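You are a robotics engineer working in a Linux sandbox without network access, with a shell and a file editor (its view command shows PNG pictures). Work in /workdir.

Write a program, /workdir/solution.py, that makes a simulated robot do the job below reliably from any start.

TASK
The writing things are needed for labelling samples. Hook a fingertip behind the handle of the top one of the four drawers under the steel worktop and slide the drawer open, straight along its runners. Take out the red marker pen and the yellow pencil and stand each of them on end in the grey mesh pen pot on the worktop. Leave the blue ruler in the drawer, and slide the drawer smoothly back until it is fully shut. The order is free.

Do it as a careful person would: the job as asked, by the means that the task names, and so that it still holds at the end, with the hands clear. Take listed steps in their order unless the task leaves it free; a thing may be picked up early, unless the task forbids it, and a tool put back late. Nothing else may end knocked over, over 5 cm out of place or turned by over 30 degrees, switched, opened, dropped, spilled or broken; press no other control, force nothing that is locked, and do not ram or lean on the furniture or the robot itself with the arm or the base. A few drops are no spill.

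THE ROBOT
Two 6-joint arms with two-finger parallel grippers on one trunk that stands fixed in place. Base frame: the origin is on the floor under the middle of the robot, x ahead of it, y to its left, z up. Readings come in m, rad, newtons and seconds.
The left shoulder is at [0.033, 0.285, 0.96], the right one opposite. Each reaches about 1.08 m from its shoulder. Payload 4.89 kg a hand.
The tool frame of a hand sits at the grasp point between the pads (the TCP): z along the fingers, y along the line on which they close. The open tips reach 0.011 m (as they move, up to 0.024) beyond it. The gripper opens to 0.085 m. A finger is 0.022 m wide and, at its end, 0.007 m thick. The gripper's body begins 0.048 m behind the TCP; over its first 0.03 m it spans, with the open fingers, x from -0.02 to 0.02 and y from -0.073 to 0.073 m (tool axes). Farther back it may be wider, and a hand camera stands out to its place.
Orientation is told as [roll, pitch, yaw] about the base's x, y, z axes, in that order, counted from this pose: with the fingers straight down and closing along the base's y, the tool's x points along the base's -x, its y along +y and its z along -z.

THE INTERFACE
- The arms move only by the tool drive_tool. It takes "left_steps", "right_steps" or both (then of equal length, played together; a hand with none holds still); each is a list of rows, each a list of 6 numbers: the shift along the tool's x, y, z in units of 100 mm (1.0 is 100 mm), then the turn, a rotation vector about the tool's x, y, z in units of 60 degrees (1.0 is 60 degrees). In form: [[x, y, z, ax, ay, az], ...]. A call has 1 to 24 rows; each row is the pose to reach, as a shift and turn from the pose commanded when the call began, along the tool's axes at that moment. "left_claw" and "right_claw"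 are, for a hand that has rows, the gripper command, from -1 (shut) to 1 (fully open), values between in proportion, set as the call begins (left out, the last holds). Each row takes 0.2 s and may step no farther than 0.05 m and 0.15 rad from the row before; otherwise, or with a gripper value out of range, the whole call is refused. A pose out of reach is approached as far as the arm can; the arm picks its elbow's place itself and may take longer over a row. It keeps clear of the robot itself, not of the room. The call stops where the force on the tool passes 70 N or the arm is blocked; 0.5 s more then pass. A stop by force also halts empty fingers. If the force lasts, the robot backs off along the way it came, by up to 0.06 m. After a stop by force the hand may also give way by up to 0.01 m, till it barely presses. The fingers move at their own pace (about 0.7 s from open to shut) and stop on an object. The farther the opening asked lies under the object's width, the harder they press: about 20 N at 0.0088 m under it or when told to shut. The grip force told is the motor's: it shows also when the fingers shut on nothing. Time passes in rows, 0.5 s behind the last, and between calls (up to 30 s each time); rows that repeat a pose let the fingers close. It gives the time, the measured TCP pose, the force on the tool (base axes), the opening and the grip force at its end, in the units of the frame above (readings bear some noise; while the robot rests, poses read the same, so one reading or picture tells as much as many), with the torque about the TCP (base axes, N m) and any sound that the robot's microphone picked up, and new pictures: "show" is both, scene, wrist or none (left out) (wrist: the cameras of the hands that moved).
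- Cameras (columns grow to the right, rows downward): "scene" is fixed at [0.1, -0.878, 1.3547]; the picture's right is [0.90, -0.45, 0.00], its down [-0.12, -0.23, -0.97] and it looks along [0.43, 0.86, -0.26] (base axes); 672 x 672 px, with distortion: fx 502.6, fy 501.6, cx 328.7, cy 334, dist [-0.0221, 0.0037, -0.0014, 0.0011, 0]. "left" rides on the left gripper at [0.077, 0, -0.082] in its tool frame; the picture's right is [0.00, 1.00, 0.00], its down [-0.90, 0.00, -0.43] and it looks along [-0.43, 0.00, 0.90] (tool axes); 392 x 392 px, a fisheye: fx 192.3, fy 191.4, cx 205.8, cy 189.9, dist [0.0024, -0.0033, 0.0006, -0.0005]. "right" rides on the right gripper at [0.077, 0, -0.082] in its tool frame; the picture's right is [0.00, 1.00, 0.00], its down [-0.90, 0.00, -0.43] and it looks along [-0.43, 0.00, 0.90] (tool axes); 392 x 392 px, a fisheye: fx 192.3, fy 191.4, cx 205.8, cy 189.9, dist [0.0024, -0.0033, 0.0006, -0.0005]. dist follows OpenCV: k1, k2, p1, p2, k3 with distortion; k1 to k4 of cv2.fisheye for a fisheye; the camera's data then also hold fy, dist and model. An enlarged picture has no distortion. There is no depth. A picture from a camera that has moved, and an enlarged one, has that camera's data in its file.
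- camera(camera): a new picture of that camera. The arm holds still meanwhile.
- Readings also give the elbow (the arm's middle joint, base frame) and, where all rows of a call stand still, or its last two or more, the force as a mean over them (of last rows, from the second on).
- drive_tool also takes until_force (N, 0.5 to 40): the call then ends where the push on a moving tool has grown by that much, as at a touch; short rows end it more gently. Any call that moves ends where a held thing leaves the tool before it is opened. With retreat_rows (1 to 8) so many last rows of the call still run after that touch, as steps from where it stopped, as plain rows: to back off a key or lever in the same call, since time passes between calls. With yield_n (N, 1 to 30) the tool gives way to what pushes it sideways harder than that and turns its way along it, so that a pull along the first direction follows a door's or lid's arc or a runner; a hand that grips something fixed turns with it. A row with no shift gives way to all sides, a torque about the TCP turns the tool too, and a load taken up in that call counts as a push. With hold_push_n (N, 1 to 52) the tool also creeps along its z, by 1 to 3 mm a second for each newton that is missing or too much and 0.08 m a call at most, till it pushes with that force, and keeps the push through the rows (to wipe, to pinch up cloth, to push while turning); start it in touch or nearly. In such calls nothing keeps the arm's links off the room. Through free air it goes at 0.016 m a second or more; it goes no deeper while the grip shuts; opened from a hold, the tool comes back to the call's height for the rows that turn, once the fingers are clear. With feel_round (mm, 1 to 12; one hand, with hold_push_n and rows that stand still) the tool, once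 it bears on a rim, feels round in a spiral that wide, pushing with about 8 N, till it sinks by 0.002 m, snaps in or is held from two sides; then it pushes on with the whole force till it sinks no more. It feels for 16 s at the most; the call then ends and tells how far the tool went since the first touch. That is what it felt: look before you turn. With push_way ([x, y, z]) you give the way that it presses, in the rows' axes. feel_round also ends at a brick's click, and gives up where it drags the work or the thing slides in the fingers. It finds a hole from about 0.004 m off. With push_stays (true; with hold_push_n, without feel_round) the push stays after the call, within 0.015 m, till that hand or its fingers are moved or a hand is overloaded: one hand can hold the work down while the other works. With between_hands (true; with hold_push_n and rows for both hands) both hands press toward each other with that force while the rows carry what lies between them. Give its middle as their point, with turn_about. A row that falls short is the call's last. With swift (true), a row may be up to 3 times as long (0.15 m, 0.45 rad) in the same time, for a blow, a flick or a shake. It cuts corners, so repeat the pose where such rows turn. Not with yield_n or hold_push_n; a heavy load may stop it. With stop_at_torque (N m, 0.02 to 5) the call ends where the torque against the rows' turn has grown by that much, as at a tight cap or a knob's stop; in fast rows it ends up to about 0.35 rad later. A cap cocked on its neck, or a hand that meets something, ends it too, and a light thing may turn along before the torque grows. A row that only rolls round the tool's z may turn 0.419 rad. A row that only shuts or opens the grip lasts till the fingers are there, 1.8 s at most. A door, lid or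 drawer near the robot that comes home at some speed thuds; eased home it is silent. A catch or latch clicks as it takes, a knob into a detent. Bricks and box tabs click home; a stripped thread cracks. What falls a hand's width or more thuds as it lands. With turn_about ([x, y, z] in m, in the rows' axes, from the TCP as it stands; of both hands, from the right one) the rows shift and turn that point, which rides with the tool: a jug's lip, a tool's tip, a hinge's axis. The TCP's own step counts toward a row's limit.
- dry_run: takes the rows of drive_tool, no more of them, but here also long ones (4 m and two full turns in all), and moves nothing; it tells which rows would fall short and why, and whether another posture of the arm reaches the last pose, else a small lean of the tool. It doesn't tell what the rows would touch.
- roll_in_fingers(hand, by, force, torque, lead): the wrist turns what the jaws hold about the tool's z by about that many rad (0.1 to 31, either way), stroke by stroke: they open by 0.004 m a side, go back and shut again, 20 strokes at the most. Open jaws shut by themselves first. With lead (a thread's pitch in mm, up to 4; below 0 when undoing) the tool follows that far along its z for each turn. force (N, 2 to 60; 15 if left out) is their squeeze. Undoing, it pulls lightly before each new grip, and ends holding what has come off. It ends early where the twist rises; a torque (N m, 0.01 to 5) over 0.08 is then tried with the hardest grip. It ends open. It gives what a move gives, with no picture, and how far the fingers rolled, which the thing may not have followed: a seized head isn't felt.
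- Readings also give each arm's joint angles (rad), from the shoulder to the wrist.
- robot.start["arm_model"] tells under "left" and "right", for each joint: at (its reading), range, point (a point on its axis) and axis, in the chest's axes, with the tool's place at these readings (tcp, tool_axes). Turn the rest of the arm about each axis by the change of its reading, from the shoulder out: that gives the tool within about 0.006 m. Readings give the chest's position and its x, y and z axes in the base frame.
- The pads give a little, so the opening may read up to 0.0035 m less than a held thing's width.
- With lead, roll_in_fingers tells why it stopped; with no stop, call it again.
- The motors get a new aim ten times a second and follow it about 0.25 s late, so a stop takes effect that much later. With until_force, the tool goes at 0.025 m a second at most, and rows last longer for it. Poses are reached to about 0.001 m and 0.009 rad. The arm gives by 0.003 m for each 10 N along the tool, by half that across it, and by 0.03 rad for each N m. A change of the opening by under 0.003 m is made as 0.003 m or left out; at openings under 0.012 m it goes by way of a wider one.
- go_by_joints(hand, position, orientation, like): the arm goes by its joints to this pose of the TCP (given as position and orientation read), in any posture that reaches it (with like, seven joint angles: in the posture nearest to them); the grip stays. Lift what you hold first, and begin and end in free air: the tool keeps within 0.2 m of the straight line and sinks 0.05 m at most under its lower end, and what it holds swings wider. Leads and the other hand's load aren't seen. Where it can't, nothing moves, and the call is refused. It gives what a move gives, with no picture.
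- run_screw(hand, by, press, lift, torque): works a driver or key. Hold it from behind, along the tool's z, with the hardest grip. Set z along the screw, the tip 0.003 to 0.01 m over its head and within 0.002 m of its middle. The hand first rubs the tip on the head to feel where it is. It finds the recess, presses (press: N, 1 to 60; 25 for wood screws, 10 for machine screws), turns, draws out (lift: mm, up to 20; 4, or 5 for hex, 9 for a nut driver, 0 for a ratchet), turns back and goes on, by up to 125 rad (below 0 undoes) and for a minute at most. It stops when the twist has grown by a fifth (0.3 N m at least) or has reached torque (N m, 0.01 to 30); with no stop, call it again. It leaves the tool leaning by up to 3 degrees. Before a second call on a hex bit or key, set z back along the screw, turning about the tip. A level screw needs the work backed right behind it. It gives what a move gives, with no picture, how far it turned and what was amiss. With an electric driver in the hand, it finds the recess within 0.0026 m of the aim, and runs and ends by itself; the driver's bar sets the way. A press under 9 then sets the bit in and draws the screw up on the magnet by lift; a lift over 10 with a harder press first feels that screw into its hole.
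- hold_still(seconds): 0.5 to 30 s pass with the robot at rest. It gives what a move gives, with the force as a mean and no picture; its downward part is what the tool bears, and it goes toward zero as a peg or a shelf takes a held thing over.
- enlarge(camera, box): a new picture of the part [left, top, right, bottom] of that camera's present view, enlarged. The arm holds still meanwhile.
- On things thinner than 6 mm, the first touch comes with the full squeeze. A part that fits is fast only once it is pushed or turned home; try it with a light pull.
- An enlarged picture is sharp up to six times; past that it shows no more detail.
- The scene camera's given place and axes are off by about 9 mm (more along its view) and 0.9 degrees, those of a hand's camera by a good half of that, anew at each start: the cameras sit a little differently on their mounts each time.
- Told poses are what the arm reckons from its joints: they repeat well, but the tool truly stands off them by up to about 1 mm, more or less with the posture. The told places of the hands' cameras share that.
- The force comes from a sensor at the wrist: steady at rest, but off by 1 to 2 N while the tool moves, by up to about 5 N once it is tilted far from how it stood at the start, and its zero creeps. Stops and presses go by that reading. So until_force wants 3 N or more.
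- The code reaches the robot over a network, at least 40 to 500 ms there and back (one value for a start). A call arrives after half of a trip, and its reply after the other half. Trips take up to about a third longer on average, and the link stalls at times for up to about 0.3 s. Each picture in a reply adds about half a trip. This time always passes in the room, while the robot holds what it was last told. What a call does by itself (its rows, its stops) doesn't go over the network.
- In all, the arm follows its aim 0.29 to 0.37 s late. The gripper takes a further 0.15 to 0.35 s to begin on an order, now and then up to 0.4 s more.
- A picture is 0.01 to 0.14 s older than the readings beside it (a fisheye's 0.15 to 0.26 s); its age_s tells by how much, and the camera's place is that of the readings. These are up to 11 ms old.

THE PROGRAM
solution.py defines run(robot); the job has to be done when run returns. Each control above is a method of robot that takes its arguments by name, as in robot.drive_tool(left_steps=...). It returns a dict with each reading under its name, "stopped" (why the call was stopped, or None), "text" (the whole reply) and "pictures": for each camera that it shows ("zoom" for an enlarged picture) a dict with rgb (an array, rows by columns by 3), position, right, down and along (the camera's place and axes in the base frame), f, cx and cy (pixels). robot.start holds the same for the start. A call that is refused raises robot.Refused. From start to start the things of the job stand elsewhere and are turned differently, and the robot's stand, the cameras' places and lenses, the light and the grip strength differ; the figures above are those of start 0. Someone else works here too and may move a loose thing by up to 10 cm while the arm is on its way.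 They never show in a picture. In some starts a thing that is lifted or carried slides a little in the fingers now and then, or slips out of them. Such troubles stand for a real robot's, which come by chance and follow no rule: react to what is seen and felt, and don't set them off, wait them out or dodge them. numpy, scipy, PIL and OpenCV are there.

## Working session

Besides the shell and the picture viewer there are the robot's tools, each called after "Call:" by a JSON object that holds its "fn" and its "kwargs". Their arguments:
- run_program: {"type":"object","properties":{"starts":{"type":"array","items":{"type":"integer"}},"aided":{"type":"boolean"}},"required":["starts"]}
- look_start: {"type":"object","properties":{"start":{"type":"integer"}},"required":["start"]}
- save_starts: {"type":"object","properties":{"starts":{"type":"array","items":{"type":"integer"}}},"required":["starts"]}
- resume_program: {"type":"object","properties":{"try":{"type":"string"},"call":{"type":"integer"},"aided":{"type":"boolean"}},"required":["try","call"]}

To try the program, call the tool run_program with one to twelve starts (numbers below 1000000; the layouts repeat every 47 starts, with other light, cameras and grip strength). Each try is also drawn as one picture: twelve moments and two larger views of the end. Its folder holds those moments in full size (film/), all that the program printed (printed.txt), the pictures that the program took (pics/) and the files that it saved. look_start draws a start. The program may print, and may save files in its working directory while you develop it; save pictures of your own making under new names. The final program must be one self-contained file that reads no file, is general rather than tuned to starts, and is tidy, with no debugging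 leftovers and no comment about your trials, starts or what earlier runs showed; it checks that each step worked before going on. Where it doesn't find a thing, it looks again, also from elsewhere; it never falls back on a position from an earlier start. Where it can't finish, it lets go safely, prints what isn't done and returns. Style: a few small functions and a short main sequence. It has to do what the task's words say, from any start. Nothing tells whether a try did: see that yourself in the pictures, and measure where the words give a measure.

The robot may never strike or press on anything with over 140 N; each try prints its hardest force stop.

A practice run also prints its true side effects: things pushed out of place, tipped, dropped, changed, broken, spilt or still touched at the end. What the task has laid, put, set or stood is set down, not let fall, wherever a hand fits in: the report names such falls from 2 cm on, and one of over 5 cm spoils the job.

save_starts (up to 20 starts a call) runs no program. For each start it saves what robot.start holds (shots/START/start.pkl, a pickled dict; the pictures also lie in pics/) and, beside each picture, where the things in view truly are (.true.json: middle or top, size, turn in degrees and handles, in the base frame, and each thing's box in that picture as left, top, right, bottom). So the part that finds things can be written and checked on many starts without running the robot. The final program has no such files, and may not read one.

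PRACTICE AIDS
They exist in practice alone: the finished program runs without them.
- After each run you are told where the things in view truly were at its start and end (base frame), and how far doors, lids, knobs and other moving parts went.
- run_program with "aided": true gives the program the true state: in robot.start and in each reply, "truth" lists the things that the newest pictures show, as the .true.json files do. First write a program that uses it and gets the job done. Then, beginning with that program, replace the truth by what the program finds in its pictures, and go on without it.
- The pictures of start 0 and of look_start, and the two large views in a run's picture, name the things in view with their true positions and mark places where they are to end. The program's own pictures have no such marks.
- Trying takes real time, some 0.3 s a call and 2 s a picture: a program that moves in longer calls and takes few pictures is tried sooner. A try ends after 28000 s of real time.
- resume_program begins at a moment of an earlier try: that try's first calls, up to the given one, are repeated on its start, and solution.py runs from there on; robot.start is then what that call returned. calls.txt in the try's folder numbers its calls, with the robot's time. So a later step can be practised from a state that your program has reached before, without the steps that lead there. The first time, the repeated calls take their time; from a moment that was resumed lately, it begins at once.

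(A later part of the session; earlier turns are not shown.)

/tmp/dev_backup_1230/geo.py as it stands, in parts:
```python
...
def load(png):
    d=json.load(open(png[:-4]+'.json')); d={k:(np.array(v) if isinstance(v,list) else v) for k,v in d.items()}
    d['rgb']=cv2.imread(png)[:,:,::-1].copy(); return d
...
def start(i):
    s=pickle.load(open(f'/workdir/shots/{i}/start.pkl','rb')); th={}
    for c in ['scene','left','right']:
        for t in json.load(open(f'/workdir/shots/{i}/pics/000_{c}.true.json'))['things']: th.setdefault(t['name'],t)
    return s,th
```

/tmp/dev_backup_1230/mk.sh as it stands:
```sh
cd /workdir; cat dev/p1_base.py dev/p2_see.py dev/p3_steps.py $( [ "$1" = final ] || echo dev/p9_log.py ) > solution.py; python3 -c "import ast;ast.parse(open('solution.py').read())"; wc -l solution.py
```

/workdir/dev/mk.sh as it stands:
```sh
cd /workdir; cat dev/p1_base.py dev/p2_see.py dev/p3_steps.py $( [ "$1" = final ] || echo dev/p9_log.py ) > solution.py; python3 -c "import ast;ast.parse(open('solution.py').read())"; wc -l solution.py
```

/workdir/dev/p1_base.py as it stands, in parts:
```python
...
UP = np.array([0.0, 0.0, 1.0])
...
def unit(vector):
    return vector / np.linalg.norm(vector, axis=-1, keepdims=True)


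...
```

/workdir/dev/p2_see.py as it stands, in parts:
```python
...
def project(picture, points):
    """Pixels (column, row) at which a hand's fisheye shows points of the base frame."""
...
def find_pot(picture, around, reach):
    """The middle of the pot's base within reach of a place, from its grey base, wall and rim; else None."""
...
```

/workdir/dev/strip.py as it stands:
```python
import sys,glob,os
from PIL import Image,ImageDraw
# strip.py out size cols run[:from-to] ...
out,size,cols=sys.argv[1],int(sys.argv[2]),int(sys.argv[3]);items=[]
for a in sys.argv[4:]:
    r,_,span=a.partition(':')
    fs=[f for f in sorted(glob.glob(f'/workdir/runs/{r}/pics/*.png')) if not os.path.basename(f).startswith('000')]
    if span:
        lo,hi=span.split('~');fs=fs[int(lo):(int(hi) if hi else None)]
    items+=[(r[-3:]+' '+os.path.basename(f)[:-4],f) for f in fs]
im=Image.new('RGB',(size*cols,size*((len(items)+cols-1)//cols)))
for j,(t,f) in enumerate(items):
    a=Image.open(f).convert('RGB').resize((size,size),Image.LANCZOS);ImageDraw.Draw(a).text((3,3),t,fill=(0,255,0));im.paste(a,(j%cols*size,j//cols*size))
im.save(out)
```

```bash
cd /workdir && grep -E '^ (4[6-9]|5[0-1]) ' runs/$(basename $(ls -d runs/*_start220 | tail -1))/log.txt | cut -c1-260; cat > solution.py <<'EOF'
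def run(robot):
    print(robot.start["text"][:900])
    print([ (t['name'],t['centre'],t.get('foot_top_z')) for t in robot.start.get("truth") or []])
    r=robot.camera(camera="right")
    print([ (t['name'],t['centre'],t.get('foot_top_z')) for t in r.get("truth") or []])
EOF
```

```text
 46 drive_tool stand_pen left n=1 t=127.8 p=[0.7902, -0.26, 1.1508] F=[-0.4, -0.4, -2.1] gap=0.0164
 47 drive_tool feel<stand_pen left n=13 t=131.1 p=[0.7908, -0.2602, 1.0884] F=[0.0, -0.7, -2.0] gap=0.0164
 48 drive_tool feel<stand_pen left n=12 t=133.4 p=[0.7905, -0.2602, 1.0609] F=[-0.2, -0.4, -2.0] gap=0.0000 STOP stopped in row 9 (left hand): the force on the tool changed by as much as was asked; the c
 49 drive_tool jaws<stand_pen left n=5 t=135.8 p=[0.7905, -0.2603, 1.061] F=[0.0, -0.4, -2.0] gap=0.0360
 50 drive_tool stand_pen left n=9 t=138.3 p=[0.7366, -0.2099, 1.0926] F=[0.2, -1.2, -2.6] gap=0.0360
 51 drive_tool travel<take_turn<look_at<locate_pot left n=14 t=141.9 p=[0.5878, 0.1996, 1.2117] F=[0.0, -1.0, -1.0] gap=0.0360
```

Call:
{"fn": "resume_program", "kwargs": {"try": "027_start346", "call": 35, "aided": true}}

```text
start 346: the program ran to its end; ended at 94 s after 1 calls; force stops 0; side effects: none; picture: runs/030_start346/film.png
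truly, at the start (base frame, m): top sink unit drawer middle [1.125, 0.114, 0.787], slid to 0.0 (shut 0.0, open 0.475); pen pot middle [1.009, -0.209, 0.959], turned -128.0 degrees
truly, at the end (base frame, m): top sink unit drawer middle [0.662, 0.114, 0.787], slid to 0.4626 (shut 0.0, open 0.475); marker pen middle [0.989, -0.211, 0.981], turned 13.0 degrees; pen pot middle [1.009, -0.209, 0.959], turned -128.0 degrees; pencil middle [0.805, 0.085, 0.771], turned -125.0 degrees; conical flask middle [1.36, -0.08, 0.982], turned -90.0 degrees; microfibre cloth middle [1.032, 0.198, 0.913], its own corners [[0.918, 0.316, 0.913], [0.913, 0.092, 0.914], [1.139, 0.085, 0.913], [1.144, 0.309, 0.914]], 100% lying open
truly, parts that move: top sink unit drawer slides from 0 (shut) to 475 (open) mm: 0 at the start, 0 to 462.6 on the way, 462.6 at the end; second sink unit drawer slides from 0 (shut) to 475 (open) mm: 0 at the start, 0 to 0 on the way, 0 at the end; third sink unit drawer slides from 0 (shut) to 475 (open) mm: 0 at the start, 0 to 0 on the way, 0 at the end
time: 93.0
left_position: [0.44, 0.6107, 1.3291]
left_orientation: [0.0, 0.0, 0.783]
left_wrist_force: [0.7, -0.2, 0.0]
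left_ft_torque: [0.05, 0.09, 0.01]
left_finger_gap: 0.0851
left_finger_force: 0.1
left_joint angles: [-0.785, -0.094, 0.0, 1.166, 1.07, 1.571, -0.002]
left_elbow: [0.0361, 0.387, 1.3831]
right_position: [1.0065, -0.2093, 1.0518]
right_orientation: [0.014, -1.229, 0.206]
right_wrist_force: [0.3, -2.1, 1.0]
right_ft_torque: [0.12, 0.19, 0.28]
right_finger_gap: 0.0
right_finger_force: 23.7
right_joint angles: [0.037, 0.941, 0.0, 1.086, 3.248, 1.396, -0.058]
right_elbow: [0.4031, -0.4, 1.2112]
right joints allow a turn about the tool's z of: [2.967, -2.967]
chest position: [-0.0, -0.0001, 0.9598]
chest axes: [[1.0, 0.0, 0.0], [0.0, 1.0, 0.0], [0.0, 0.0, 1.0]]
stopped in row 20 (right hand): the held thing left the tool; the commanded pose is now the measured one
[('top sink unit drawer', [0.662, 0.114, 0.787], None), ('pen pot', [1.009, -0.209, 0.959], [0.91, 1.008]), ('microfibre cloth', [1.032, 0.198, 0.913], None)]
[('top sink unit drawer', [0.662, 0.114, 0.787], None), ('marker pen', [0.989, -0.211, 0.981], [0.913, 1.049]), ('pen pot', [1.009, -0.209, 0.959], [0.91, 1.008]), ('conical flask', [1.36, -0.08, 0.982], [0.91, 1.055]), ('microfibre cloth', [1.032, 0.198, 0.913], None)]
```

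```bash
cd /workdir && cp dev/final_027.py solution.py; ls -d runs/* | tail -2
```

```text
runs/029_start346
runs/030_start346
```

```bash
cd /workdir && cat > solution.py <<'EOF'
def run(robot):
    r=robot.drive_tool(right_steps=[[0.05*k,0,0.017*k,0,0,0] for k in range(1,7)])
    print(r["right_position"])
    r=robot.drive_tool(right_steps=[[0]*6]*5,right_claw=-0.1)
    print(r["text"][-300:])
    r=robot.drive_tool(right_steps=[[0,0,-0.1*k,0,0,0] for k in range(1,9)])
    robot.hold_still(seconds=2)
EOF
```

```text
(no output)
```

Call:
{"fn": "resume_program", "kwargs": {"try": "027_start346", "call": 34, "aided": false}}

```text
start 346: the program ran to its end; ended at 98 s after 4 calls; force stops 0; side effects: none; picture: runs/031_start346/film.png
truly, at the start (base frame, m): top sink unit drawer middle [1.125, 0.114, 0.787], slid to 0.0 (shut 0.0, open 0.475); pen pot middle [1.009, -0.209, 0.959], turned -128.0 degrees
truly, at the end (base frame, m): top sink unit drawer middle [0.662, 0.114, 0.787], slid to 0.4626 (shut 0.0, open 0.475); marker pen middle [1.028, -0.21, 0.981], turned 170.0 degrees; pen pot middle [1.009, -0.209, 0.959], turned -128.0 degrees; pencil middle [0.805, 0.085, 0.771], turned -125.0 degrees
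truly, parts that move: top sink unit drawer slides from 0 (shut) to 475 (open) mm: 0 at the start, 0 to 462.6 on the way, 462.6 at the end; second sink unit drawer slides from 0 (shut) to 475 (open) mm: 0 at the start, 0 to 0 on the way, 0 at the end; third sink unit drawer slides from 0 (shut) to 475 (open) mm: 0 at the start, 0 to 0 on the way, 0 at the end
[1.0064, -0.2094, 1.1178]

right_finger_force: 0.0
right_joint angles: [0.037, 0.871, 0.0, 1.035, 3.129, 1.396, -0.058]
right_elbow: [0.385, -0.4011, 1.2339]
right joints allow a turn about the tool's z of: [2.967, -2.967]
chest position: [-0.0, -0.0001, 0.9598]
chest axes: [[1.0, 0.0, 0.0], [0.0, 1.0, 0.0], [0.0, 0.0, 1.0]]
```

```bash
cd /workdir && cp dev/final_027.py solution.py; ls -d runs/* | tail -2
```

```text
runs/030_start346
runs/031_start346
```

```bash
cd /workdir && sh dev/mk.sh final && cmp solution.py runs/027_start340/solution.py && echo same
```

```text
950 solution.py
same
```

Call:
{"fn": "run_program", "kwargs": {"starts": [364,365,366,367,368,369,370,371,372,373,374,375], "aided": false}}

```text
start 364: the program ran to its end; ended at 191 s after 81 calls; force stops 0; side effects: none; picture: runs/032_start364/film.png
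truly, at the start (base frame, m): top sink unit drawer middle [1.088, -0.29, 0.787], slid to 0.0 (shut 0.0, open 0.475); pen pot middle [0.918, -0.505, 0.959], turned 2.0 degrees
truly, at the end (base frame, m): top sink unit drawer middle [1.088, -0.29, 0.787], slid to -0.0 (shut 0.0, open 0.475); marker pen middle [0.935, -0.501, 0.98], turned 180.0 degrees; pen pot middle [0.918, -0.505, 0.959], turned 1.0 degrees; pencil middle [0.934, -0.515, 0.986], turned -178.0 degrees
truly, parts that move: top sink unit drawer slides from 0 (shut) to 475 (open) mm: 0 at the start, 0 to 465.9 on the way, -0 at the end; second sink unit drawer slides from 0 (shut) to 475 (open) mm: 0 at the start, 0 to 0 on the way, 0 at the end; third sink unit drawer slides from 0 (shut) to 475 (open) mm: 0 at the start, 0 to 0 on the way, 0 at the end; tap spout turns from 0 (shut) to 60 (open) degrees: 0 at the start, 0 to 0 on the way, 0 at the end

start 365: the program ran to its end; ended at 1168 s after 399 calls; force stops 0; side effects: none; picture: runs/032_start365/film.png
truly, at the start (base frame, m): top sink unit drawer middle [1.075, 0.114, 0.787], slid to 0.0 (shut 0.0, open 0.475); pen pot middle [0.897, 0.011, 0.959], turned 18.0 degrees
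truly, at the end (base frame, m): top sink unit drawer middle [1.075, 0.114, 0.787], slid to -0.0 (shut 0.0, open 0.475); marker pen middle [0.911, -0.001, 0.98], turned 140.0 degrees; pen pot middle [0.898, 0.011, 0.959], turned 18.0 degrees; pencil middle [0.917, 0.008, 0.987], turned -41.0 degrees
truly, parts that move: top sink unit drawer slides from 0 (shut) to 475 (open) mm: 0 at the start, 0 to 465.8 on the way, -0 at the end; second sink unit drawer slides from 0 (shut) to 475 (open) mm: 0 at the start, 0 to 0 on the way, 0 at the end; third sink unit drawer slides from 0 (shut) to 475 (open) mm: 0 at the start, 0 to 0 on the way, 0 at the end

start 366: the program ran to its end; ended at 221 s after 88 calls; force stops 0; side effects: none; picture: runs/032_start366/film.png
truly, at the start (base frame, m): top sink unit drawer middle [0.925, 0.014, 0.787], slid to 0.0 (shut 0.0, open 0.475); pen pot middle [0.837, -0.176, 0.959], turned 153.0 degrees
truly, at the end (base frame, m): top sink unit drawer middle [0.925, 0.014, 0.787], slid to -0.0 (shut 0.0, open 0.475); marker pen middle [0.85, -0.186, 0.98], turned -38.0 degrees; pen pot middle [0.837, -0.176, 0.959], turned 153.0 degrees; pencil middle [0.844, -0.194, 0.999], turned -169.0 degrees
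truly, parts that move: top sink unit drawer slides from 0 (shut) to 475 (open) mm: 0 at the start, 0 to 453.7 on the way, -0 at the end; second sink unit drawer slides from 0 (shut) to 475 (open) mm: 0 at the start, 0 to 0 on the way, 0 at the end; third sink unit drawer slides from 0 (shut) to 475 (open) mm: 0 at the start, 0 to 0 on the way, 0 at the end

start 367: the program ran to its end; ended at 227 s after 84 calls; force stops 0; side effects: none; picture: runs/032_start367/film.png
truly, at the start (base frame, m): top sink unit drawer middle [1.025, 0.014, 0.787], slid to 0.0 (shut 0.0, open 0.475); pen pot middle [0.819, -0.129, 0.959], turned 95.0 degrees
truly, at the end (base frame, m): top sink unit drawer middle [1.025, 0.014, 0.787], slid to -0.0 (shut 0.0, open 0.475); marker pen middle [0.834, -0.135, 0.979], turned 148.0 degrees; pen pot middle [0.819, -0.129, 0.959], turned 95.0 degrees; pencil middle [0.827, -0.146, 0.986], turned 147.0 degrees
truly, parts that move: top sink unit drawer slides from 0 (shut) to 475 (open) mm: 0 at the start, 0 to 462.1 on the way, -0 at the end; second sink unit drawer slides from 0 (shut) to 475 (open) mm: 0 at the start, 0 to 0 on the way, 0 at the end; third sink unit drawer slides from 0 (shut) to 475 (open) mm: 0 at the start, 0 to 0 on the way, 0 at the end

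start 368: the program ran to its end; ended at 187 s after 78 calls; force stops 0; side effects: none; picture: runs/032_start368/film.png
truly, at the start (base frame, m): top sink unit drawer middle [0.912, -0.679, 0.787], slid to 0.0 (shut 0.0, open 0.475); pen pot middle [0.64, -0.783, 0.959], turned 31.0 degrees
truly, at the end (base frame, m): top sink unit drawer middle [0.912, -0.679, 0.787], slid to -0.0 (shut 0.0, open 0.475); marker pen middle [0.655, -0.788, 0.979], turned 149.0 degrees; pen pot middle [0.64, -0.782, 0.959], turned 30.0 degrees; pencil middle [0.646, -0.799, 0.986], turned -44.0 degrees
truly, parts that move: top sink unit drawer slides from 0 (shut) to 475 (open) mm: 0 at the start, 0 to 464.4 on the way, -0 at the end; second sink unit drawer slides from 0 (shut) to 475 (open) mm: 0 at the start, 0 to 0 on the way, 0 at the end; third sink unit drawer slides from 0 (shut) to 475 (open) mm: 0 at the start, 0 to 0 on the way, 0 at the end

start 369: the program ran to its end; ended at 235 s after 101 calls; force stops 0; side effects: none; picture: runs/032_start369/film.png
truly, at the start (base frame, m): top sink unit drawer middle [0.925, 0.114, 0.787], slid to 0.0 (shut 0.0, open 0.475); pen pot middle [0.784, -0.207, 0.959], turned 131.0 degrees
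truly, at the end (base frame, m): top sink unit drawer middle [0.925, 0.114, 0.787], slid to -0.0 (shut 0.0, open 0.475); marker pen middle [0.797, -0.216, 0.98], turned -40.0 degrees; pen pot middle [0.785, -0.208, 0.959], turned 131.0 degrees; pencil middle [0.79, -0.22, 0.999], turned 19.0 degrees
truly, parts that move: top sink unit drawer slides from 0 (shut) to 475 (open) mm: 0 at the start, 0 to 452.9 on the way, -0 at the end; second sink unit drawer slides from 0 (shut) to 475 (open) mm: 0 at the start, 0 to 0 on the way, 0 at the end; third sink unit drawer slides from 0 (shut) to 475 (open) mm: 0 at the start, 0 to 0 on the way, 0 at the end

start 370: the program ran to its end; ended at 194 s after 85 calls; force stops 0; side effects: none; picture: runs/032_start370/film.png
truly, at the start (base frame, m): top sink unit drawer middle [0.925, 0.014, 0.787], slid to 0.0 (shut 0.0, open 0.475); pen pot middle [1.047, -0.134, 0.959], turned 163.0 degrees
truly, at the end (base frame, m): top sink unit drawer middle [0.925, 0.014, 0.787], slid to -0.0 (shut 0.0, open 0.475); marker pen middle [1.064, -0.132, 0.98], turned 17.0 degrees; pen pot middle [1.047, -0.134, 0.959], turned 163.0 degrees; pencil middle [1.057, -0.12, 0.985], turned -147.0 degrees
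truly, parts that move: top sink unit drawer slides from 0 (shut) to 475 (open) mm: 0 at the start, 0 to 452.2 on the way, -0 at the end; second sink unit drawer slides from 0 (shut) to 475 (open) mm: 0 at the start, 0 to 0 on the way, 0 at the end; third sink unit drawer slides from 0 (shut) to 475 (open) mm: 0 at the start, 0 to 0 on the way, 0 at the end

start 371: the program ran to its end; ended at 203 s after 86 calls; force stops 0; side effects: none; picture: runs/032_start371/film.png
truly, at the start (base frame, m): top sink unit drawer middle [0.975, 0.164, 0.787], slid to 0.0 (shut 0.0, open 0.475); pen pot middle [1.003, 0.073, 0.959], turned -120.0 degrees
truly, at the end (base frame, m): top sink unit drawer middle [0.975, 0.164, 0.787], slid to -0.0 (shut 0.0, open 0.475); marker pen middle [1.017, 0.065, 0.979], turned 155.0 degrees; pen pot middle [1.003, 0.073, 0.959], turned -120.0 degrees; pencil middle [1.019, 0.075, 0.985], turned 160.0 degrees
truly, parts that move: top sink unit drawer slides from 0 (shut) to 475 (open) mm: 0 at the start, 0 to 446.3 on the way, -0 at the end; second sink unit drawer slides from 0 (shut) to 475 (open) mm: 0 at the start, 0 to 0 on the way, 0 at the end; third sink unit drawer slides from 0 (shut) to 475 (open) mm: 0 at the start, 0 to 0 on the way, 0 at the end

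start 372: the program ran to its end; ended at 207 s after 86 calls; force stops 0; side effects: none; picture: runs/032_start372/film.png
truly, at the start (base frame, m): top sink unit drawer middle [0.975, 0.164, 0.787], slid to 0.0 (shut 0.0, open 0.475); pen pot middle [0.944, -0.07, 0.959], turned -70.0 degrees
truly, at the end (base frame, m): top sink unit drawer middle [0.975, 0.164, 0.787], slid to -0.0 (shut 0.0, open 0.475); marker pen middle [0.956, -0.081, 0.98], turned -29.0 degrees; pen pot middle [0.944, -0.07, 0.959], turned -69.0 degrees; pencil middle [0.959, -0.067, 0.985], turned 180.0 degrees
truly, parts that move: top sink unit drawer slides from 0 (shut) to 475 (open) mm: 0 at the start, 0 to 441.6 on the way, -0 at the end; second sink unit drawer slides from 0 (shut) to 475 (open) mm: 0 at the start, 0 to 0 on the way, 0 at the end; third sink unit drawer slides from 0 (shut) to 475 (open) mm: 0 at the start, 0 to 0 on the way, 0 at the end

start 373: the program ran to its end; ended at 222 s after 91 calls; force stops 0; side effects: none; picture: runs/032_start373/film.png
truly, at the start (base frame, m): top sink unit drawer middle [0.925, 0.114, 0.787], slid to 0.0 (shut 0.0, open 0.475); pen pot middle [0.736, -0.238, 0.959], turned 128.0 degrees
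truly, at the end (base frame, m): top sink unit drawer middle [0.925, 0.114, 0.787], slid to -0.0 (shut 0.0, open 0.475); marker pen middle [0.743, -0.252, 0.979], turned -50.0 degrees; pen pot middle [0.736, -0.238, 0.959], turned 128.0 degrees; pencil middle [0.756, -0.241, 0.987], turned 129.0 degrees
truly, parts that move: top sink unit drawer slides from 0 (shut) to 475 (open) mm: 0 at the start, 0 to 453.2 on the way, -0 at the end; second sink unit drawer slides from 0 (shut) to 475 (open) mm: 0 at the start, 0 to 0 on the way, 0 at the end; third sink unit drawer slides from 0 (shut) to 475 (open) mm: 0 at the start, 0 to 0 on the way, 0 at the end

start 374: the program ran to its end; ended at 257 s after 90 calls; force stops 0; side effects: none; picture: runs/032_start374/film.png
truly, at the start (base frame, m): top sink unit drawer middle [1.159, -0.149, 0.787], slid to 0.0 (shut 0.0, open 0.475); pen pot middle [0.957, -0.304, 0.959], turned -73.0 degrees
truly, at the end (base frame, m): top sink unit drawer middle [1.159, -0.149, 0.787], slid to -0.0 (shut 0.0, open 0.475); marker pen middle [0.964, -0.3, 0.976], turned 7.0 degrees; pen pot middle [0.957, -0.304, 0.959], turned -73.0 degrees; pencil middle [0.973, -0.311, 0.986], turned 3.0 degrees
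truly, parts that move: top sink unit drawer slides from 0 (shut) to 475 (open) mm: 0 at the start, 0 to 469.2 on the way, -0 at the end; second sink unit drawer slides from 0 (shut) to 475 (open) mm: 0 at the start, 0 to 0 on the way, 0 at the end; third sink unit drawer slides from 0 (shut) to 475 (open) mm: 0 at the start, 0 to 0 on the way, 0 at the end

start 375: the program ran to its end; ended at 184 s after 77 calls; force stops 0; side effects: none; picture: runs/032_start375/film.png
truly, at the start (base frame, m): top sink unit drawer middle [0.975, 0.064, 0.787], slid to 0.0 (shut 0.0, open 0.475); pen pot middle [0.969, -0.067, 0.959], turned 128.0 degrees
truly, at the end (base frame, m): top sink unit drawer middle [0.975, 0.064, 0.787], slid to -0.0 (shut 0.0, open 0.475); marker pen middle [0.947, -0.073, 0.981], turned 16.0 degrees; pen pot middle [0.965, -0.068, 0.959], turned 128.0 degrees; pencil middle [0.979, -0.055, 0.987], turned -174.0 degrees
truly, parts that move: top sink unit drawer slides from 0 (shut) to 475 (open) mm: 0 at the start, 0 to 443.9 on the way, -0 at the end; second sink unit drawer slides from 0 (shut) to 475 (open) mm: 0 at the start, 0 to 0 on the way, 0 at the end; third sink unit drawer slides from 0 (shut) to 475 (open) mm: 0 at the start, 0 to 0 on the way, 0 at the end
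```

```bash
cd /workdir && for d in runs/032_start3*; do echo "$d: printed $(wc -c < $d/printed.txt) cams $(grep -c camera $d/calls.txt) calls $(wc -l < $d/calls.txt)"; done
```

```text
runs/032_start364: printed 0 cams 16 calls 81
runs/032_start365: printed 0 cams 81 calls 399
runs/032_start366: printed 0 cams 16 calls 88
runs/032_start367: printed 0 cams 16 calls 84
runs/032_start368: printed 0 cams 16 calls 78
runs/032_start369: printed 0 cams 18 calls 101
runs/032_start370: printed 0 cams 16 calls 85
runs/032_start371: printed 0 cams 16 calls 86
runs/032_start372: printed 0 cams 16 calls 86
runs/032_start373: printed 0 cams 16 calls 91
runs/032_start374: printed 0 cams 16 calls 90
runs/032_start375: printed 0 cams 15 calls 77
```

```bash
cd /workdir && python3 dev/strip.py /tmp/m.png 200 8 032_start365:0~40; python3 dev/strip.py /tmp/m2.png 200 8 032_start365:65~ 032_start375; sed -n 28,42p runs/032_start375/calls.txt
```

```text
28 76.8 s camera
29 82.4 s drive_tool
30 83.6 s hold_still
31 83.8 s camera
32 86.1 s drive_tool
33 87.3 s hold_still
34 87.5 s camera
35 88.6 s drive_tool
36 89.9 s drive_tool
37 92.3 s drive_tool
38 94.7 s drive_tool
39 97.9 s drive_tool
40 99.1 s hold_still
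41 99.3 s camera
42 103.8 s drive_tool
```

View /tmp/m.png

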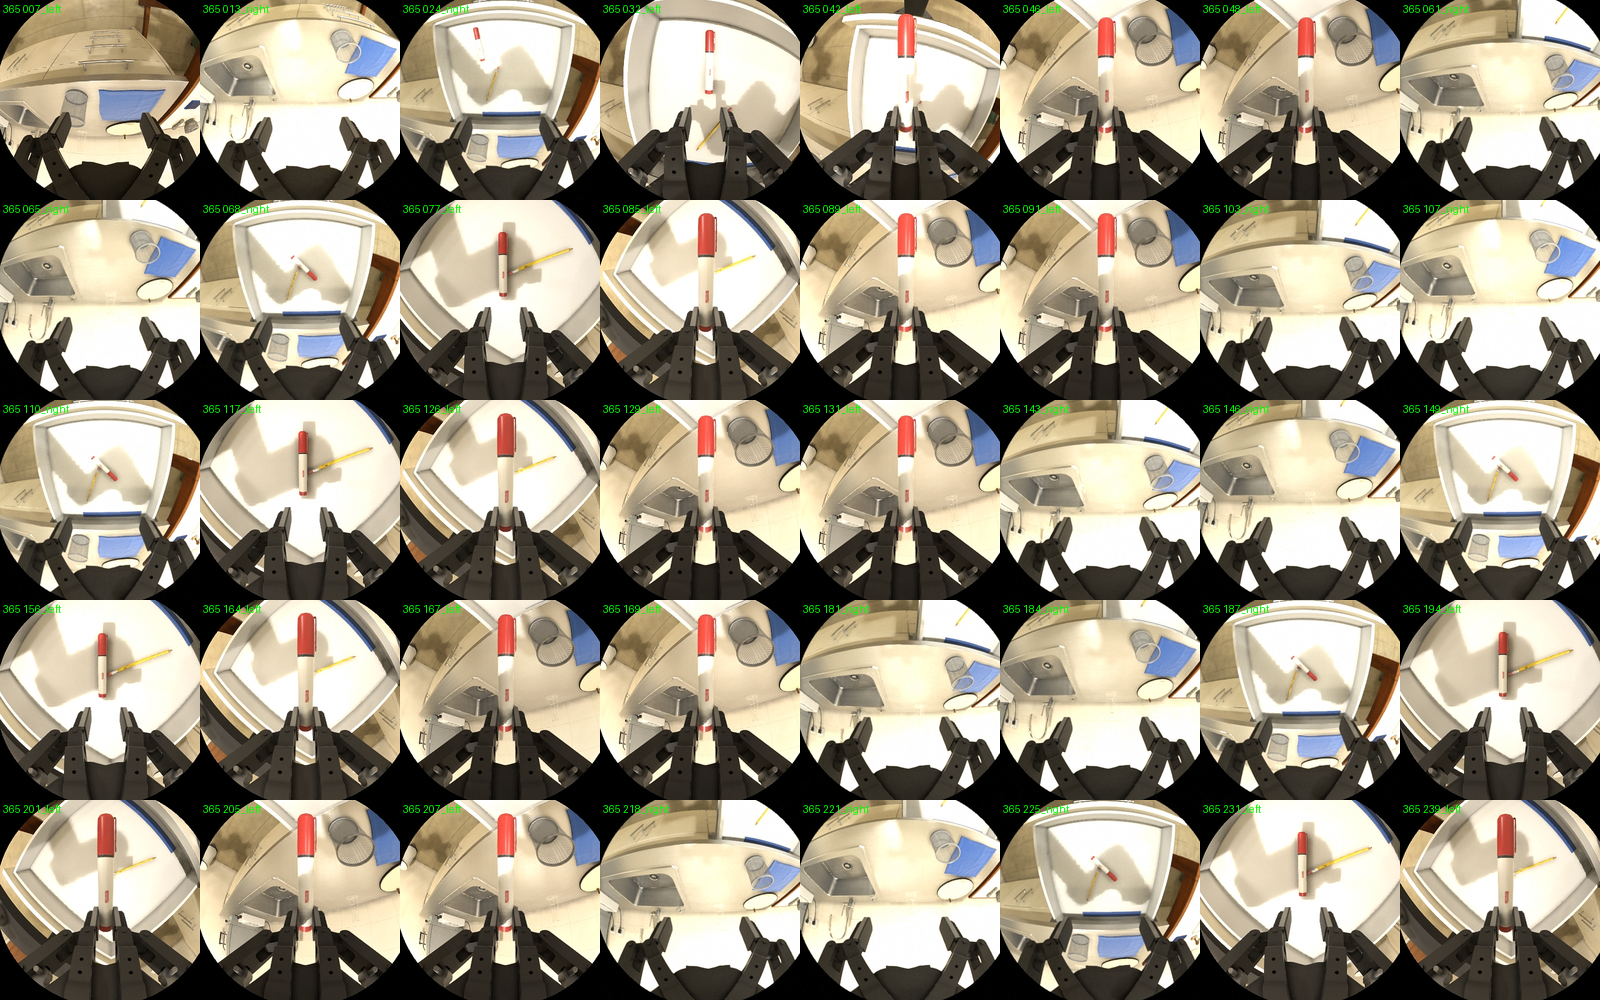

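View /tmp/m2.png

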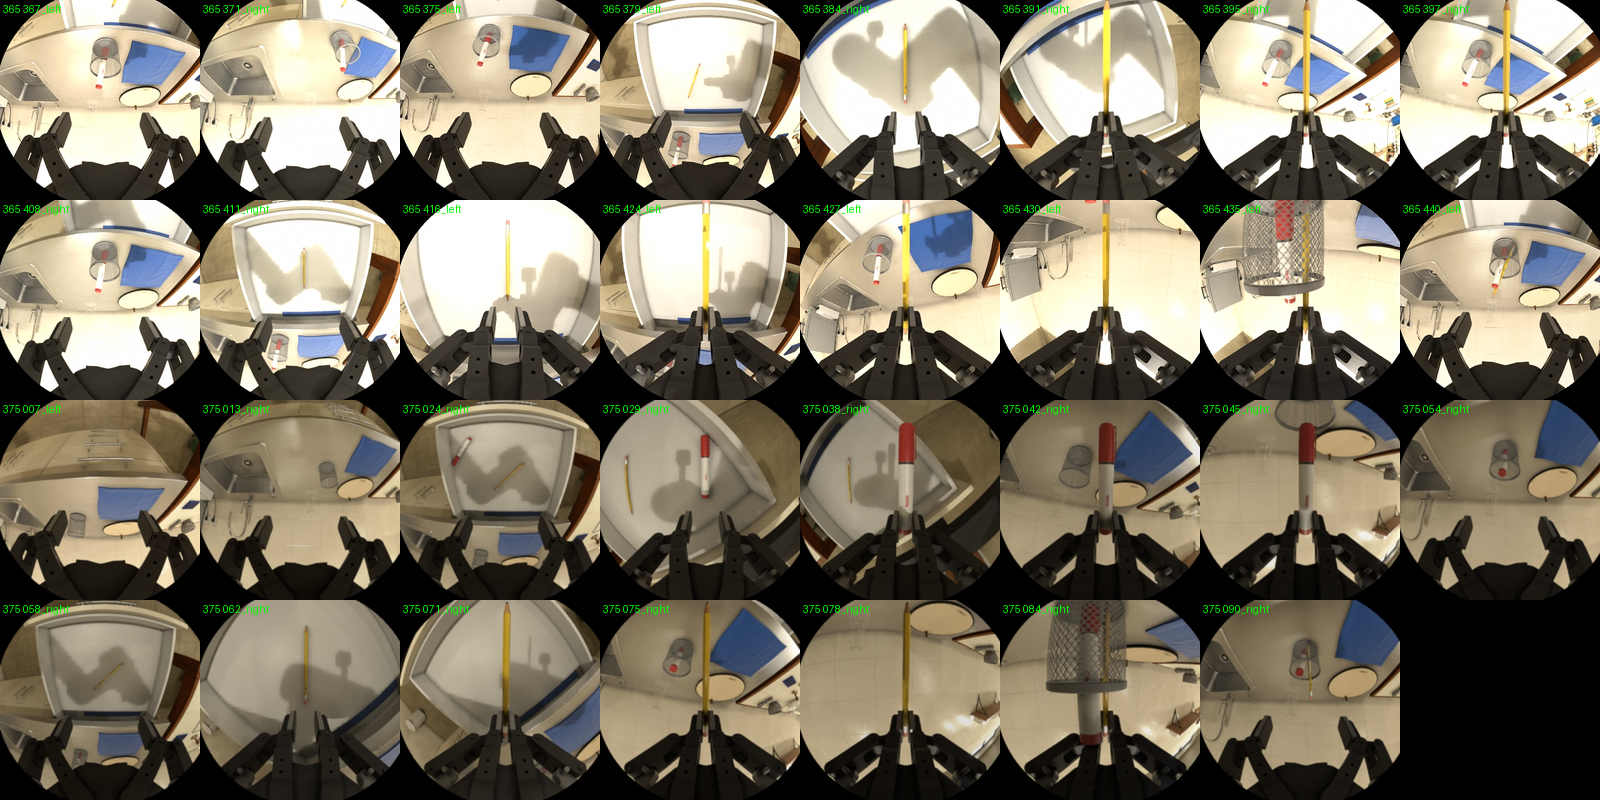

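```bash
cd /workdir && cat runs/032_start365/pics/013_right.json; echo; cat dev/t_pot.py; cat dev/lib.py | head -40; cat dev/data.py | head -50; python3 dev/strip.py /tmp/m.png 520 3 032_start365:1~2 032_start365:5~6 032_start365:7~8 032_start375:4~7
```

```text
{"position": [0.7296, -0.1228, 1.2465], "right": [0.0095, 0.9999, -0.0005], "down": [0.4632, -0.0039, 0.8863], "along": [0.8862, -0.0086, -0.4633], "f": 192.3, "cx": 205.8, "cy": 189.9, "fy": 191.4, "dist": [0.0024, -0.0033, 0.0006, -0.0005], "model": "fisheye", "age_s": 0.165}
exec(open('/workdir/dev/data.py').read())
import sys
P=runs('011_*')+runs('012_*')+runs('013_*')
def potof(p): return np.r_[p['T']['pen pot']['centre'][:2],0.91] if 'pen pot' in p['T'] else None
sel=[];cnt={}
for p in P:
    if 'pose' not in p or p['zoom'] or potof(p) is None: continue
    d=np.linalg.norm(p['pic']['position']-potof(p)-0.05*UP)
    if not 0.2<d<0.6 or not('stand_pen' in p['who'] or 'locate_pot' in p['who']): continue
    if unit(potof(p)+0.05*UP-p['pic']['position'])@p['pic']['along']<0.85: continue
    k=(p['run'],p['who'],round(d/0.05));cnt[k]=cnt.get(k,0)+1
    if cnt[k]<=1: sel.append(p)
def terms(picture,bases,mix):
    distance = np.linalg.norm(picture["position"] - bases.mean(0) - POT_HEIGHT / 2 * UP)
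    grey = sampler(picture, mix, blur=max(0.6, 0.2 / distance))
    ring = np.array([turn(UP, degrees)[:, 0] for degrees in range(0, 360, 15)])
    heights = np.tile(np.linspace(0.02, 0.08, 6), 2)[:, None] * UP
    base=bases[:,None]
    sides = unit(np.cross(base - picture["position"], UP)) * np.repeat([1, -1], 6)[:, None]
    rim = base + (POT_HEIGHT - 0.003) * UP + 0.039 * ring
    off_rim = 0.007 * unit(np.cross(rim - picture["position"], np.cross(UP, ring)))
    c = [grey(base + 0.003 * UP + 0.037 * ring) - grey(base + 0.003 * UP + 0.047 * ring),
                     grey(base + heights + 0.036 * sides) - grey(base + heights + 0.044 * sides),
                     grey(rim) - (grey(rim + off_rim) + grey(rim - off_rim)) / 2]
    return np.array([np.maximum(np.tanh(10 * each).mean(1), 0.01) for each in c]).T
off=grid(np.arange(-0.2,0.2,0.004),np.arange(-0.2,0.2,0.004),[0.0]).reshape(-1,3)
near=np.linalg.norm(off,axis=1)<0.012;far=np.linalg.norm(off,axis=1)>0.05
print(len(sel))
for mix in [(-4,0,4),(-5.5,0,5),(-3,0,2.7),(-3,-1,3.6)]:
    R=[]
    for p in sel:
        t=terms(p['pic'],potof(p)+off,mix);s=np.cbrt(t.prod(1));i=np.argmax(s*near);R.append((s[i],(s*far).max(),p['run'],p['n'],np.round(t[i].astype(float),2).tolist()))
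    R.sort();print(mix,'true',[(round(r[0],2),round(r[1],2),*r[2:]) for r in R[:5]],'\n   false',sorted([round(r[1],2) for r in R])[-6:],'least margin',sorted(round(r[0]-r[1],2) for r in R)[:4])
import numpy as np, cv2, pickle
from scipy.spatial.transform import Rotation as Rot
DOWN = np.diag([-1.0, 1.0, -1.0])
def rpy(r=0,p=0,y=0):
    return Rot.from_euler('xyz',[r,p,y],degrees=True).as_matrix()@DOWN
class Arm:
    def __init__(s,robot,side,st):
        s.robot=robot; s.side=side; s.st=st
    @property
    def p(s): return np.array(s.st['last'][s.side+'_position'])
    @property
    def R(s): return Rot.from_euler('xyz',s.st['last'][s.side+'_orientation']).as_matrix()@DOWN
    def rows(s,p,R,step=0.045,turn=0.14):
        d=s.R.T@(np.asarray(p)-s.p); w=Rot.from_matrix(s.R.T@R).as_rotvec()
        n=int(max(1,np.ceil(np.linalg.norm(d)/step),np.ceil(np.linalg.norm(w)/turn)))
        return [list(map(float,np.r_[d*10,w/(np.pi/3)]*(k/n))) for k in range(1,n+1)]
    def go(s,p=None,R=None,gap=None,step=0.045,turn=0.14,**kw):
        p=s.p if p is None else p; R=s.R if R is None else R
        for _ in range(4):
            rows=s.rows(p,R,step,turn)
            a={s.side+'_steps':rows[:24]}
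            if gap is not None: a[s.side+'_claw']=float(np.clip(gap/0.085*2-1,-1,1))
            r=s.robot.drive_tool(**a,**kw); s.st['last']=r
            print('go',s.side,np.round(p,4),'->',np.round(s.p,4),'F',r[s.side+'_wrist_force'],'gap',r[s.side+'_finger_gap'],'stop',r['stopped'],'t',r['time'])
            if len(rows)<=24 or r['stopped']: break
        return r
def keep(name,r):
    pickle.dump(r,open(name+'.pkl','wb'))
import pickle,re,glob,os,numpy as np
for f in ('p1_base','p2_see'): exec(open(f'/workdir/dev/{f}.py').read())
def load(run):
    P=pickle.load(open(f'{run}/pics.pkl','rb'));L=open(f'{run}/log.txt').read()
    m=[np.array(eval(x)) for x in re.findall(r'mount_error \[\] -> (.*)',L)]
    lines={int(l[:3]):l for l in L.split('\n') if l[:3].strip().isdigit()}
    drawer=None
    for p in P:
        for t in p['truth'] or []:
            if t['name']=='top sink unit drawer' and drawer is None: drawer=t
    for p in P:
        p['run']=os.path.basename(run);p['T']={t['name']:t for t in p['truth'] or []}
        ax=drawer['axis'];p['room']=Room(drawer['handles'][0][:2],np.arctan2(-ax[1],-ax[0]))
        p['zoom']='box' in p['kw'];side=p['side']=p['kw'].get('camera')
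        if side in('left','right'):
            st=p['state'];axes=Rotation.from_euler('xyz',st[side+'_orientation']).as_matrix()
            p['pose']=make_pose(st[side+'_position'],-axes[:,2],-axes[:,0])
            p['pic']=dict(p['pic'],position=p['pic']['position']+p['pose'][:3,:3]@m[side=='right'])
    return P
def runs(pat): return [p for r in sorted(glob.glob('/workdir/runs/'+pat),key=lambda r:(r.split('/')[-1][:3],int(r.split('start')[-1]))) if os.path.exists(r+'/pics.pkl') for p in load(r)]
```

View /tmp/m.png

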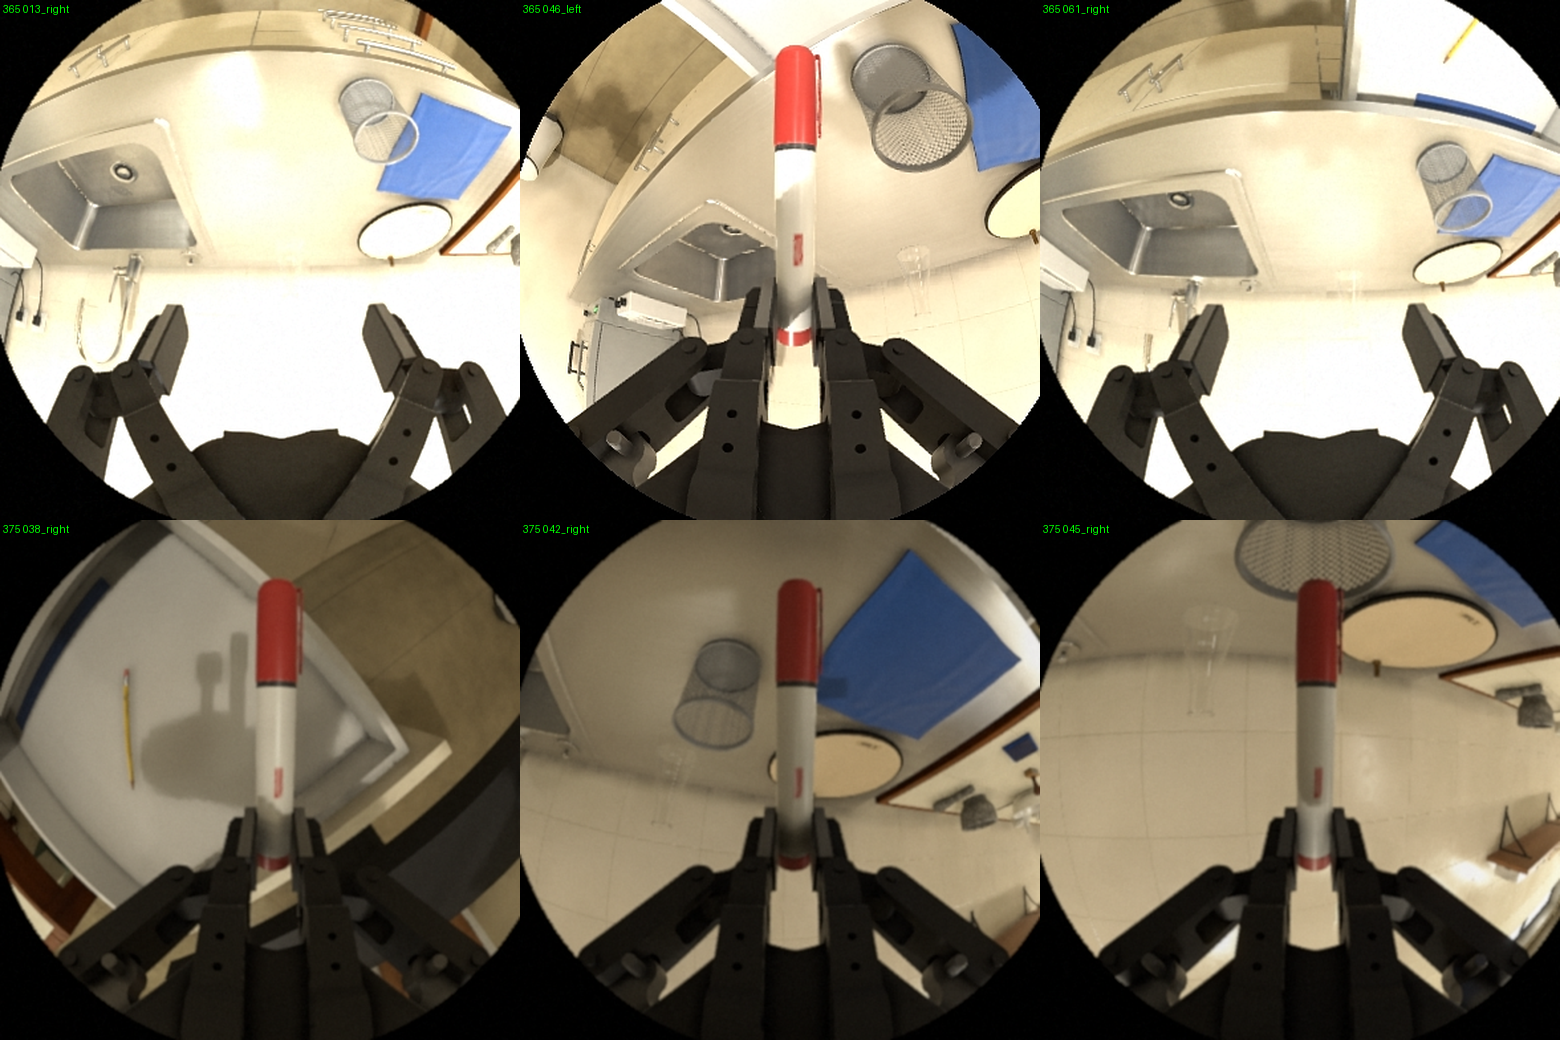

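```bash
cd /workdir && cat dev/lay.py | head -20; python3 - <<'EOF'
import pickle
L=pickle.load(open('/workdir/dev/lay.pkl','rb'));print(type(L),len(L));k=list(L)[0] if isinstance(L,dict) else 0;print(str(L[k])[:700])
EOF
cat > dev/potset.py <<'EOF'
import json,glob,os,pickle,numpy as np
from PIL import Image
for f in ('p1_base','p2_see'): exec(open(f'/workdir/dev/{f}.py').read())
def pic(f):
    d={k:(np.array(v) if isinstance(v,list) else v) for k,v in json.load(open(f[:-4]+'.json')).items()}
    d['rgb']=np.array(Image.open(f).convert('RGB'));return d
EOF
OMP_NUM_THREADS=1 python3 - <<'EOF'
exec(open('/workdir/dev/potset.py').read())
bo=best_offset
def best_offset(*a):
    global sc;r=bo(*a);sc=r[1];return r
pot=np.array([0.897,0.011,0.91])
for n in ('013_right','046_left','061_right','065_right','367_right','371_right','375_left','395_right','408_right'):
    p=pic(f'/workdir/runs/032_start365/pics/{n}.png')
    a=find_pot(p,pot,0.02);s1=sc;b=find_pot(p,np.array([0.95,-0.12,0.95]),0.3);print(n,'near truth',round(s1,2),'wide',round(sc,2),None if b is None else b.round(3))
EOF
```

```text
import pickle,glob,numpy as np,os,re
exec(open('/workdir/dev/data.py').read())
L=pickle.load(open('/workdir/dev/lay.pkl','rb')) if os.path.exists('/workdir/dev/lay.pkl') else {}
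for r in sorted(glob.glob('/workdir/runs/0[1-9][0-9]_*')):
    k=int(r.split('start')[-1])%47
    if k in L and len(L[k])>=5 or not os.path.exists(r+'/pics.pkl'): continue
    try: P=load(r)
    except Exception as e: continue
    room=P[0]['room'];d={'room':(room.origin[:2],room.yaw)};now=0
    for p in P:
        if 'top sink unit drawer' in p['T']: now=p['T']['top sink unit drawer']['now']
        for n in('marker pen','pencil','ruler','pen pot'):
            if n in p['T'] and n not in d:
                t=p['T'][n];c=room.to_cabinet(np.array(t['centre']));d[n]=(round(c[0]+(now if n!='pen pot' else 0),3),round(c[1],3),round((t['yaw']-np.degrees(room.yaw))%180))
    L[k]=d
pickle.dump(L,open('/workdir/dev/lay.pkl','wb'))
for k in sorted(L): d=L[k];print(k,np.round(d['room'][0],2),round(np.degrees(d['room'][1])),*[n[0]+str([float(x) for x in d[n]]).replace(' ','') for n in('marker pen','pencil','ruler') if n in d])
<class 'dict'> 31
{'room': (array([0.73 , 0.164]), np.float64(-0.0)), 'pen pot': (np.float64(0.311), np.float64(-0.31), 81), 'marker pen': (np.float64(0.187), np.float64(-0.115), 92), 'pencil': (np.float64(0.41), np.float64(-0.119), 58), 'ruler': (np.float64(0.506), np.float64(0.046), 90)}
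013_right near truth 0.38 wide 0.58 [ 0.86  -0.179  0.91 ]
046_left near truth 0.61 wide 0.62 [0.889 0.018 0.91 ]
061_right near truth 0.48 wide 0.43 None
065_right near truth 0.57 wide 0.61 [ 0.855 -0.18   0.91 ]Traceback (most recent call last):
  File "<stdin>", line 7, in <module>
  File "<string>", line 5, in pic
FileNotFoundError: [Errno 2] No such file or directory: '/workdir/runs/032_start365/pics/367_right.json'
```

```bash
cd /workdir && cat > dev/mkpots.py <<'EOF'
exec(open('/workdir/dev/potset.py').read())
from multiprocessing import Pool
bo=best_offset
def best_offset(*a):
    global sc;r=bo(*a);sc=r[1];return r
def one(r):
    fs=[f for f in sorted(glob.glob(r+'/pics/*.png')) if not os.path.basename(f).startswith('000') and os.path.exists(f[:-4]+'.json') and ('left' in f or 'right' in f)]
    if len(fs)<10: return []
    p=pic(fs[-1])
    if p.get('model')!='fisheye': return []
    t=p['position']+0.27*p['along'];pot=find_pot(p,t,0.2)
    if pot is None or sc<0.6: return []
    out=[];seen=[]
    for f in fs:
        p=pic(f)
        if p.get('model')!='fisheye': continue
        v=pot+0.05*UP-p['position'];d=np.linalg.norm(v);slope=-np.degrees(np.arcsin(p['along'][2]))
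        if not(0.2<d<0.65 and unit(v)@p['along']>0.62 and 15<slope<62 and p['position'][2]>1.12 and (p['position']+p['along']*0.4)[2]>0.85): continue
        c,w=project(p,pot+0.05*UP)
        if w>200: continue
        if any(np.linalg.norm(p['position']-s)<0.04 for s in seen): continue
        seen.append(p['position']);out.append((f,pot))
    return out
if __name__=='__main__':
    R=[r for r in sorted(glob.glob('/workdir/runs/0*')) if int(os.path.basename(r)[:3])>=11]
    with Pool(2) as P: S=[x for o in P.map(one,R) for x in o]
    pickle.dump(S,open('/workdir/dev/pots.pkl','wb'));print(len(R),len(S))
EOF
time OMP_NUM_THREADS=1 timeout 500 python3 dev/mkpots.py
```

```text
156 481
real	0m17.246s
user	0m28.487s
sys	0m2.460s
```

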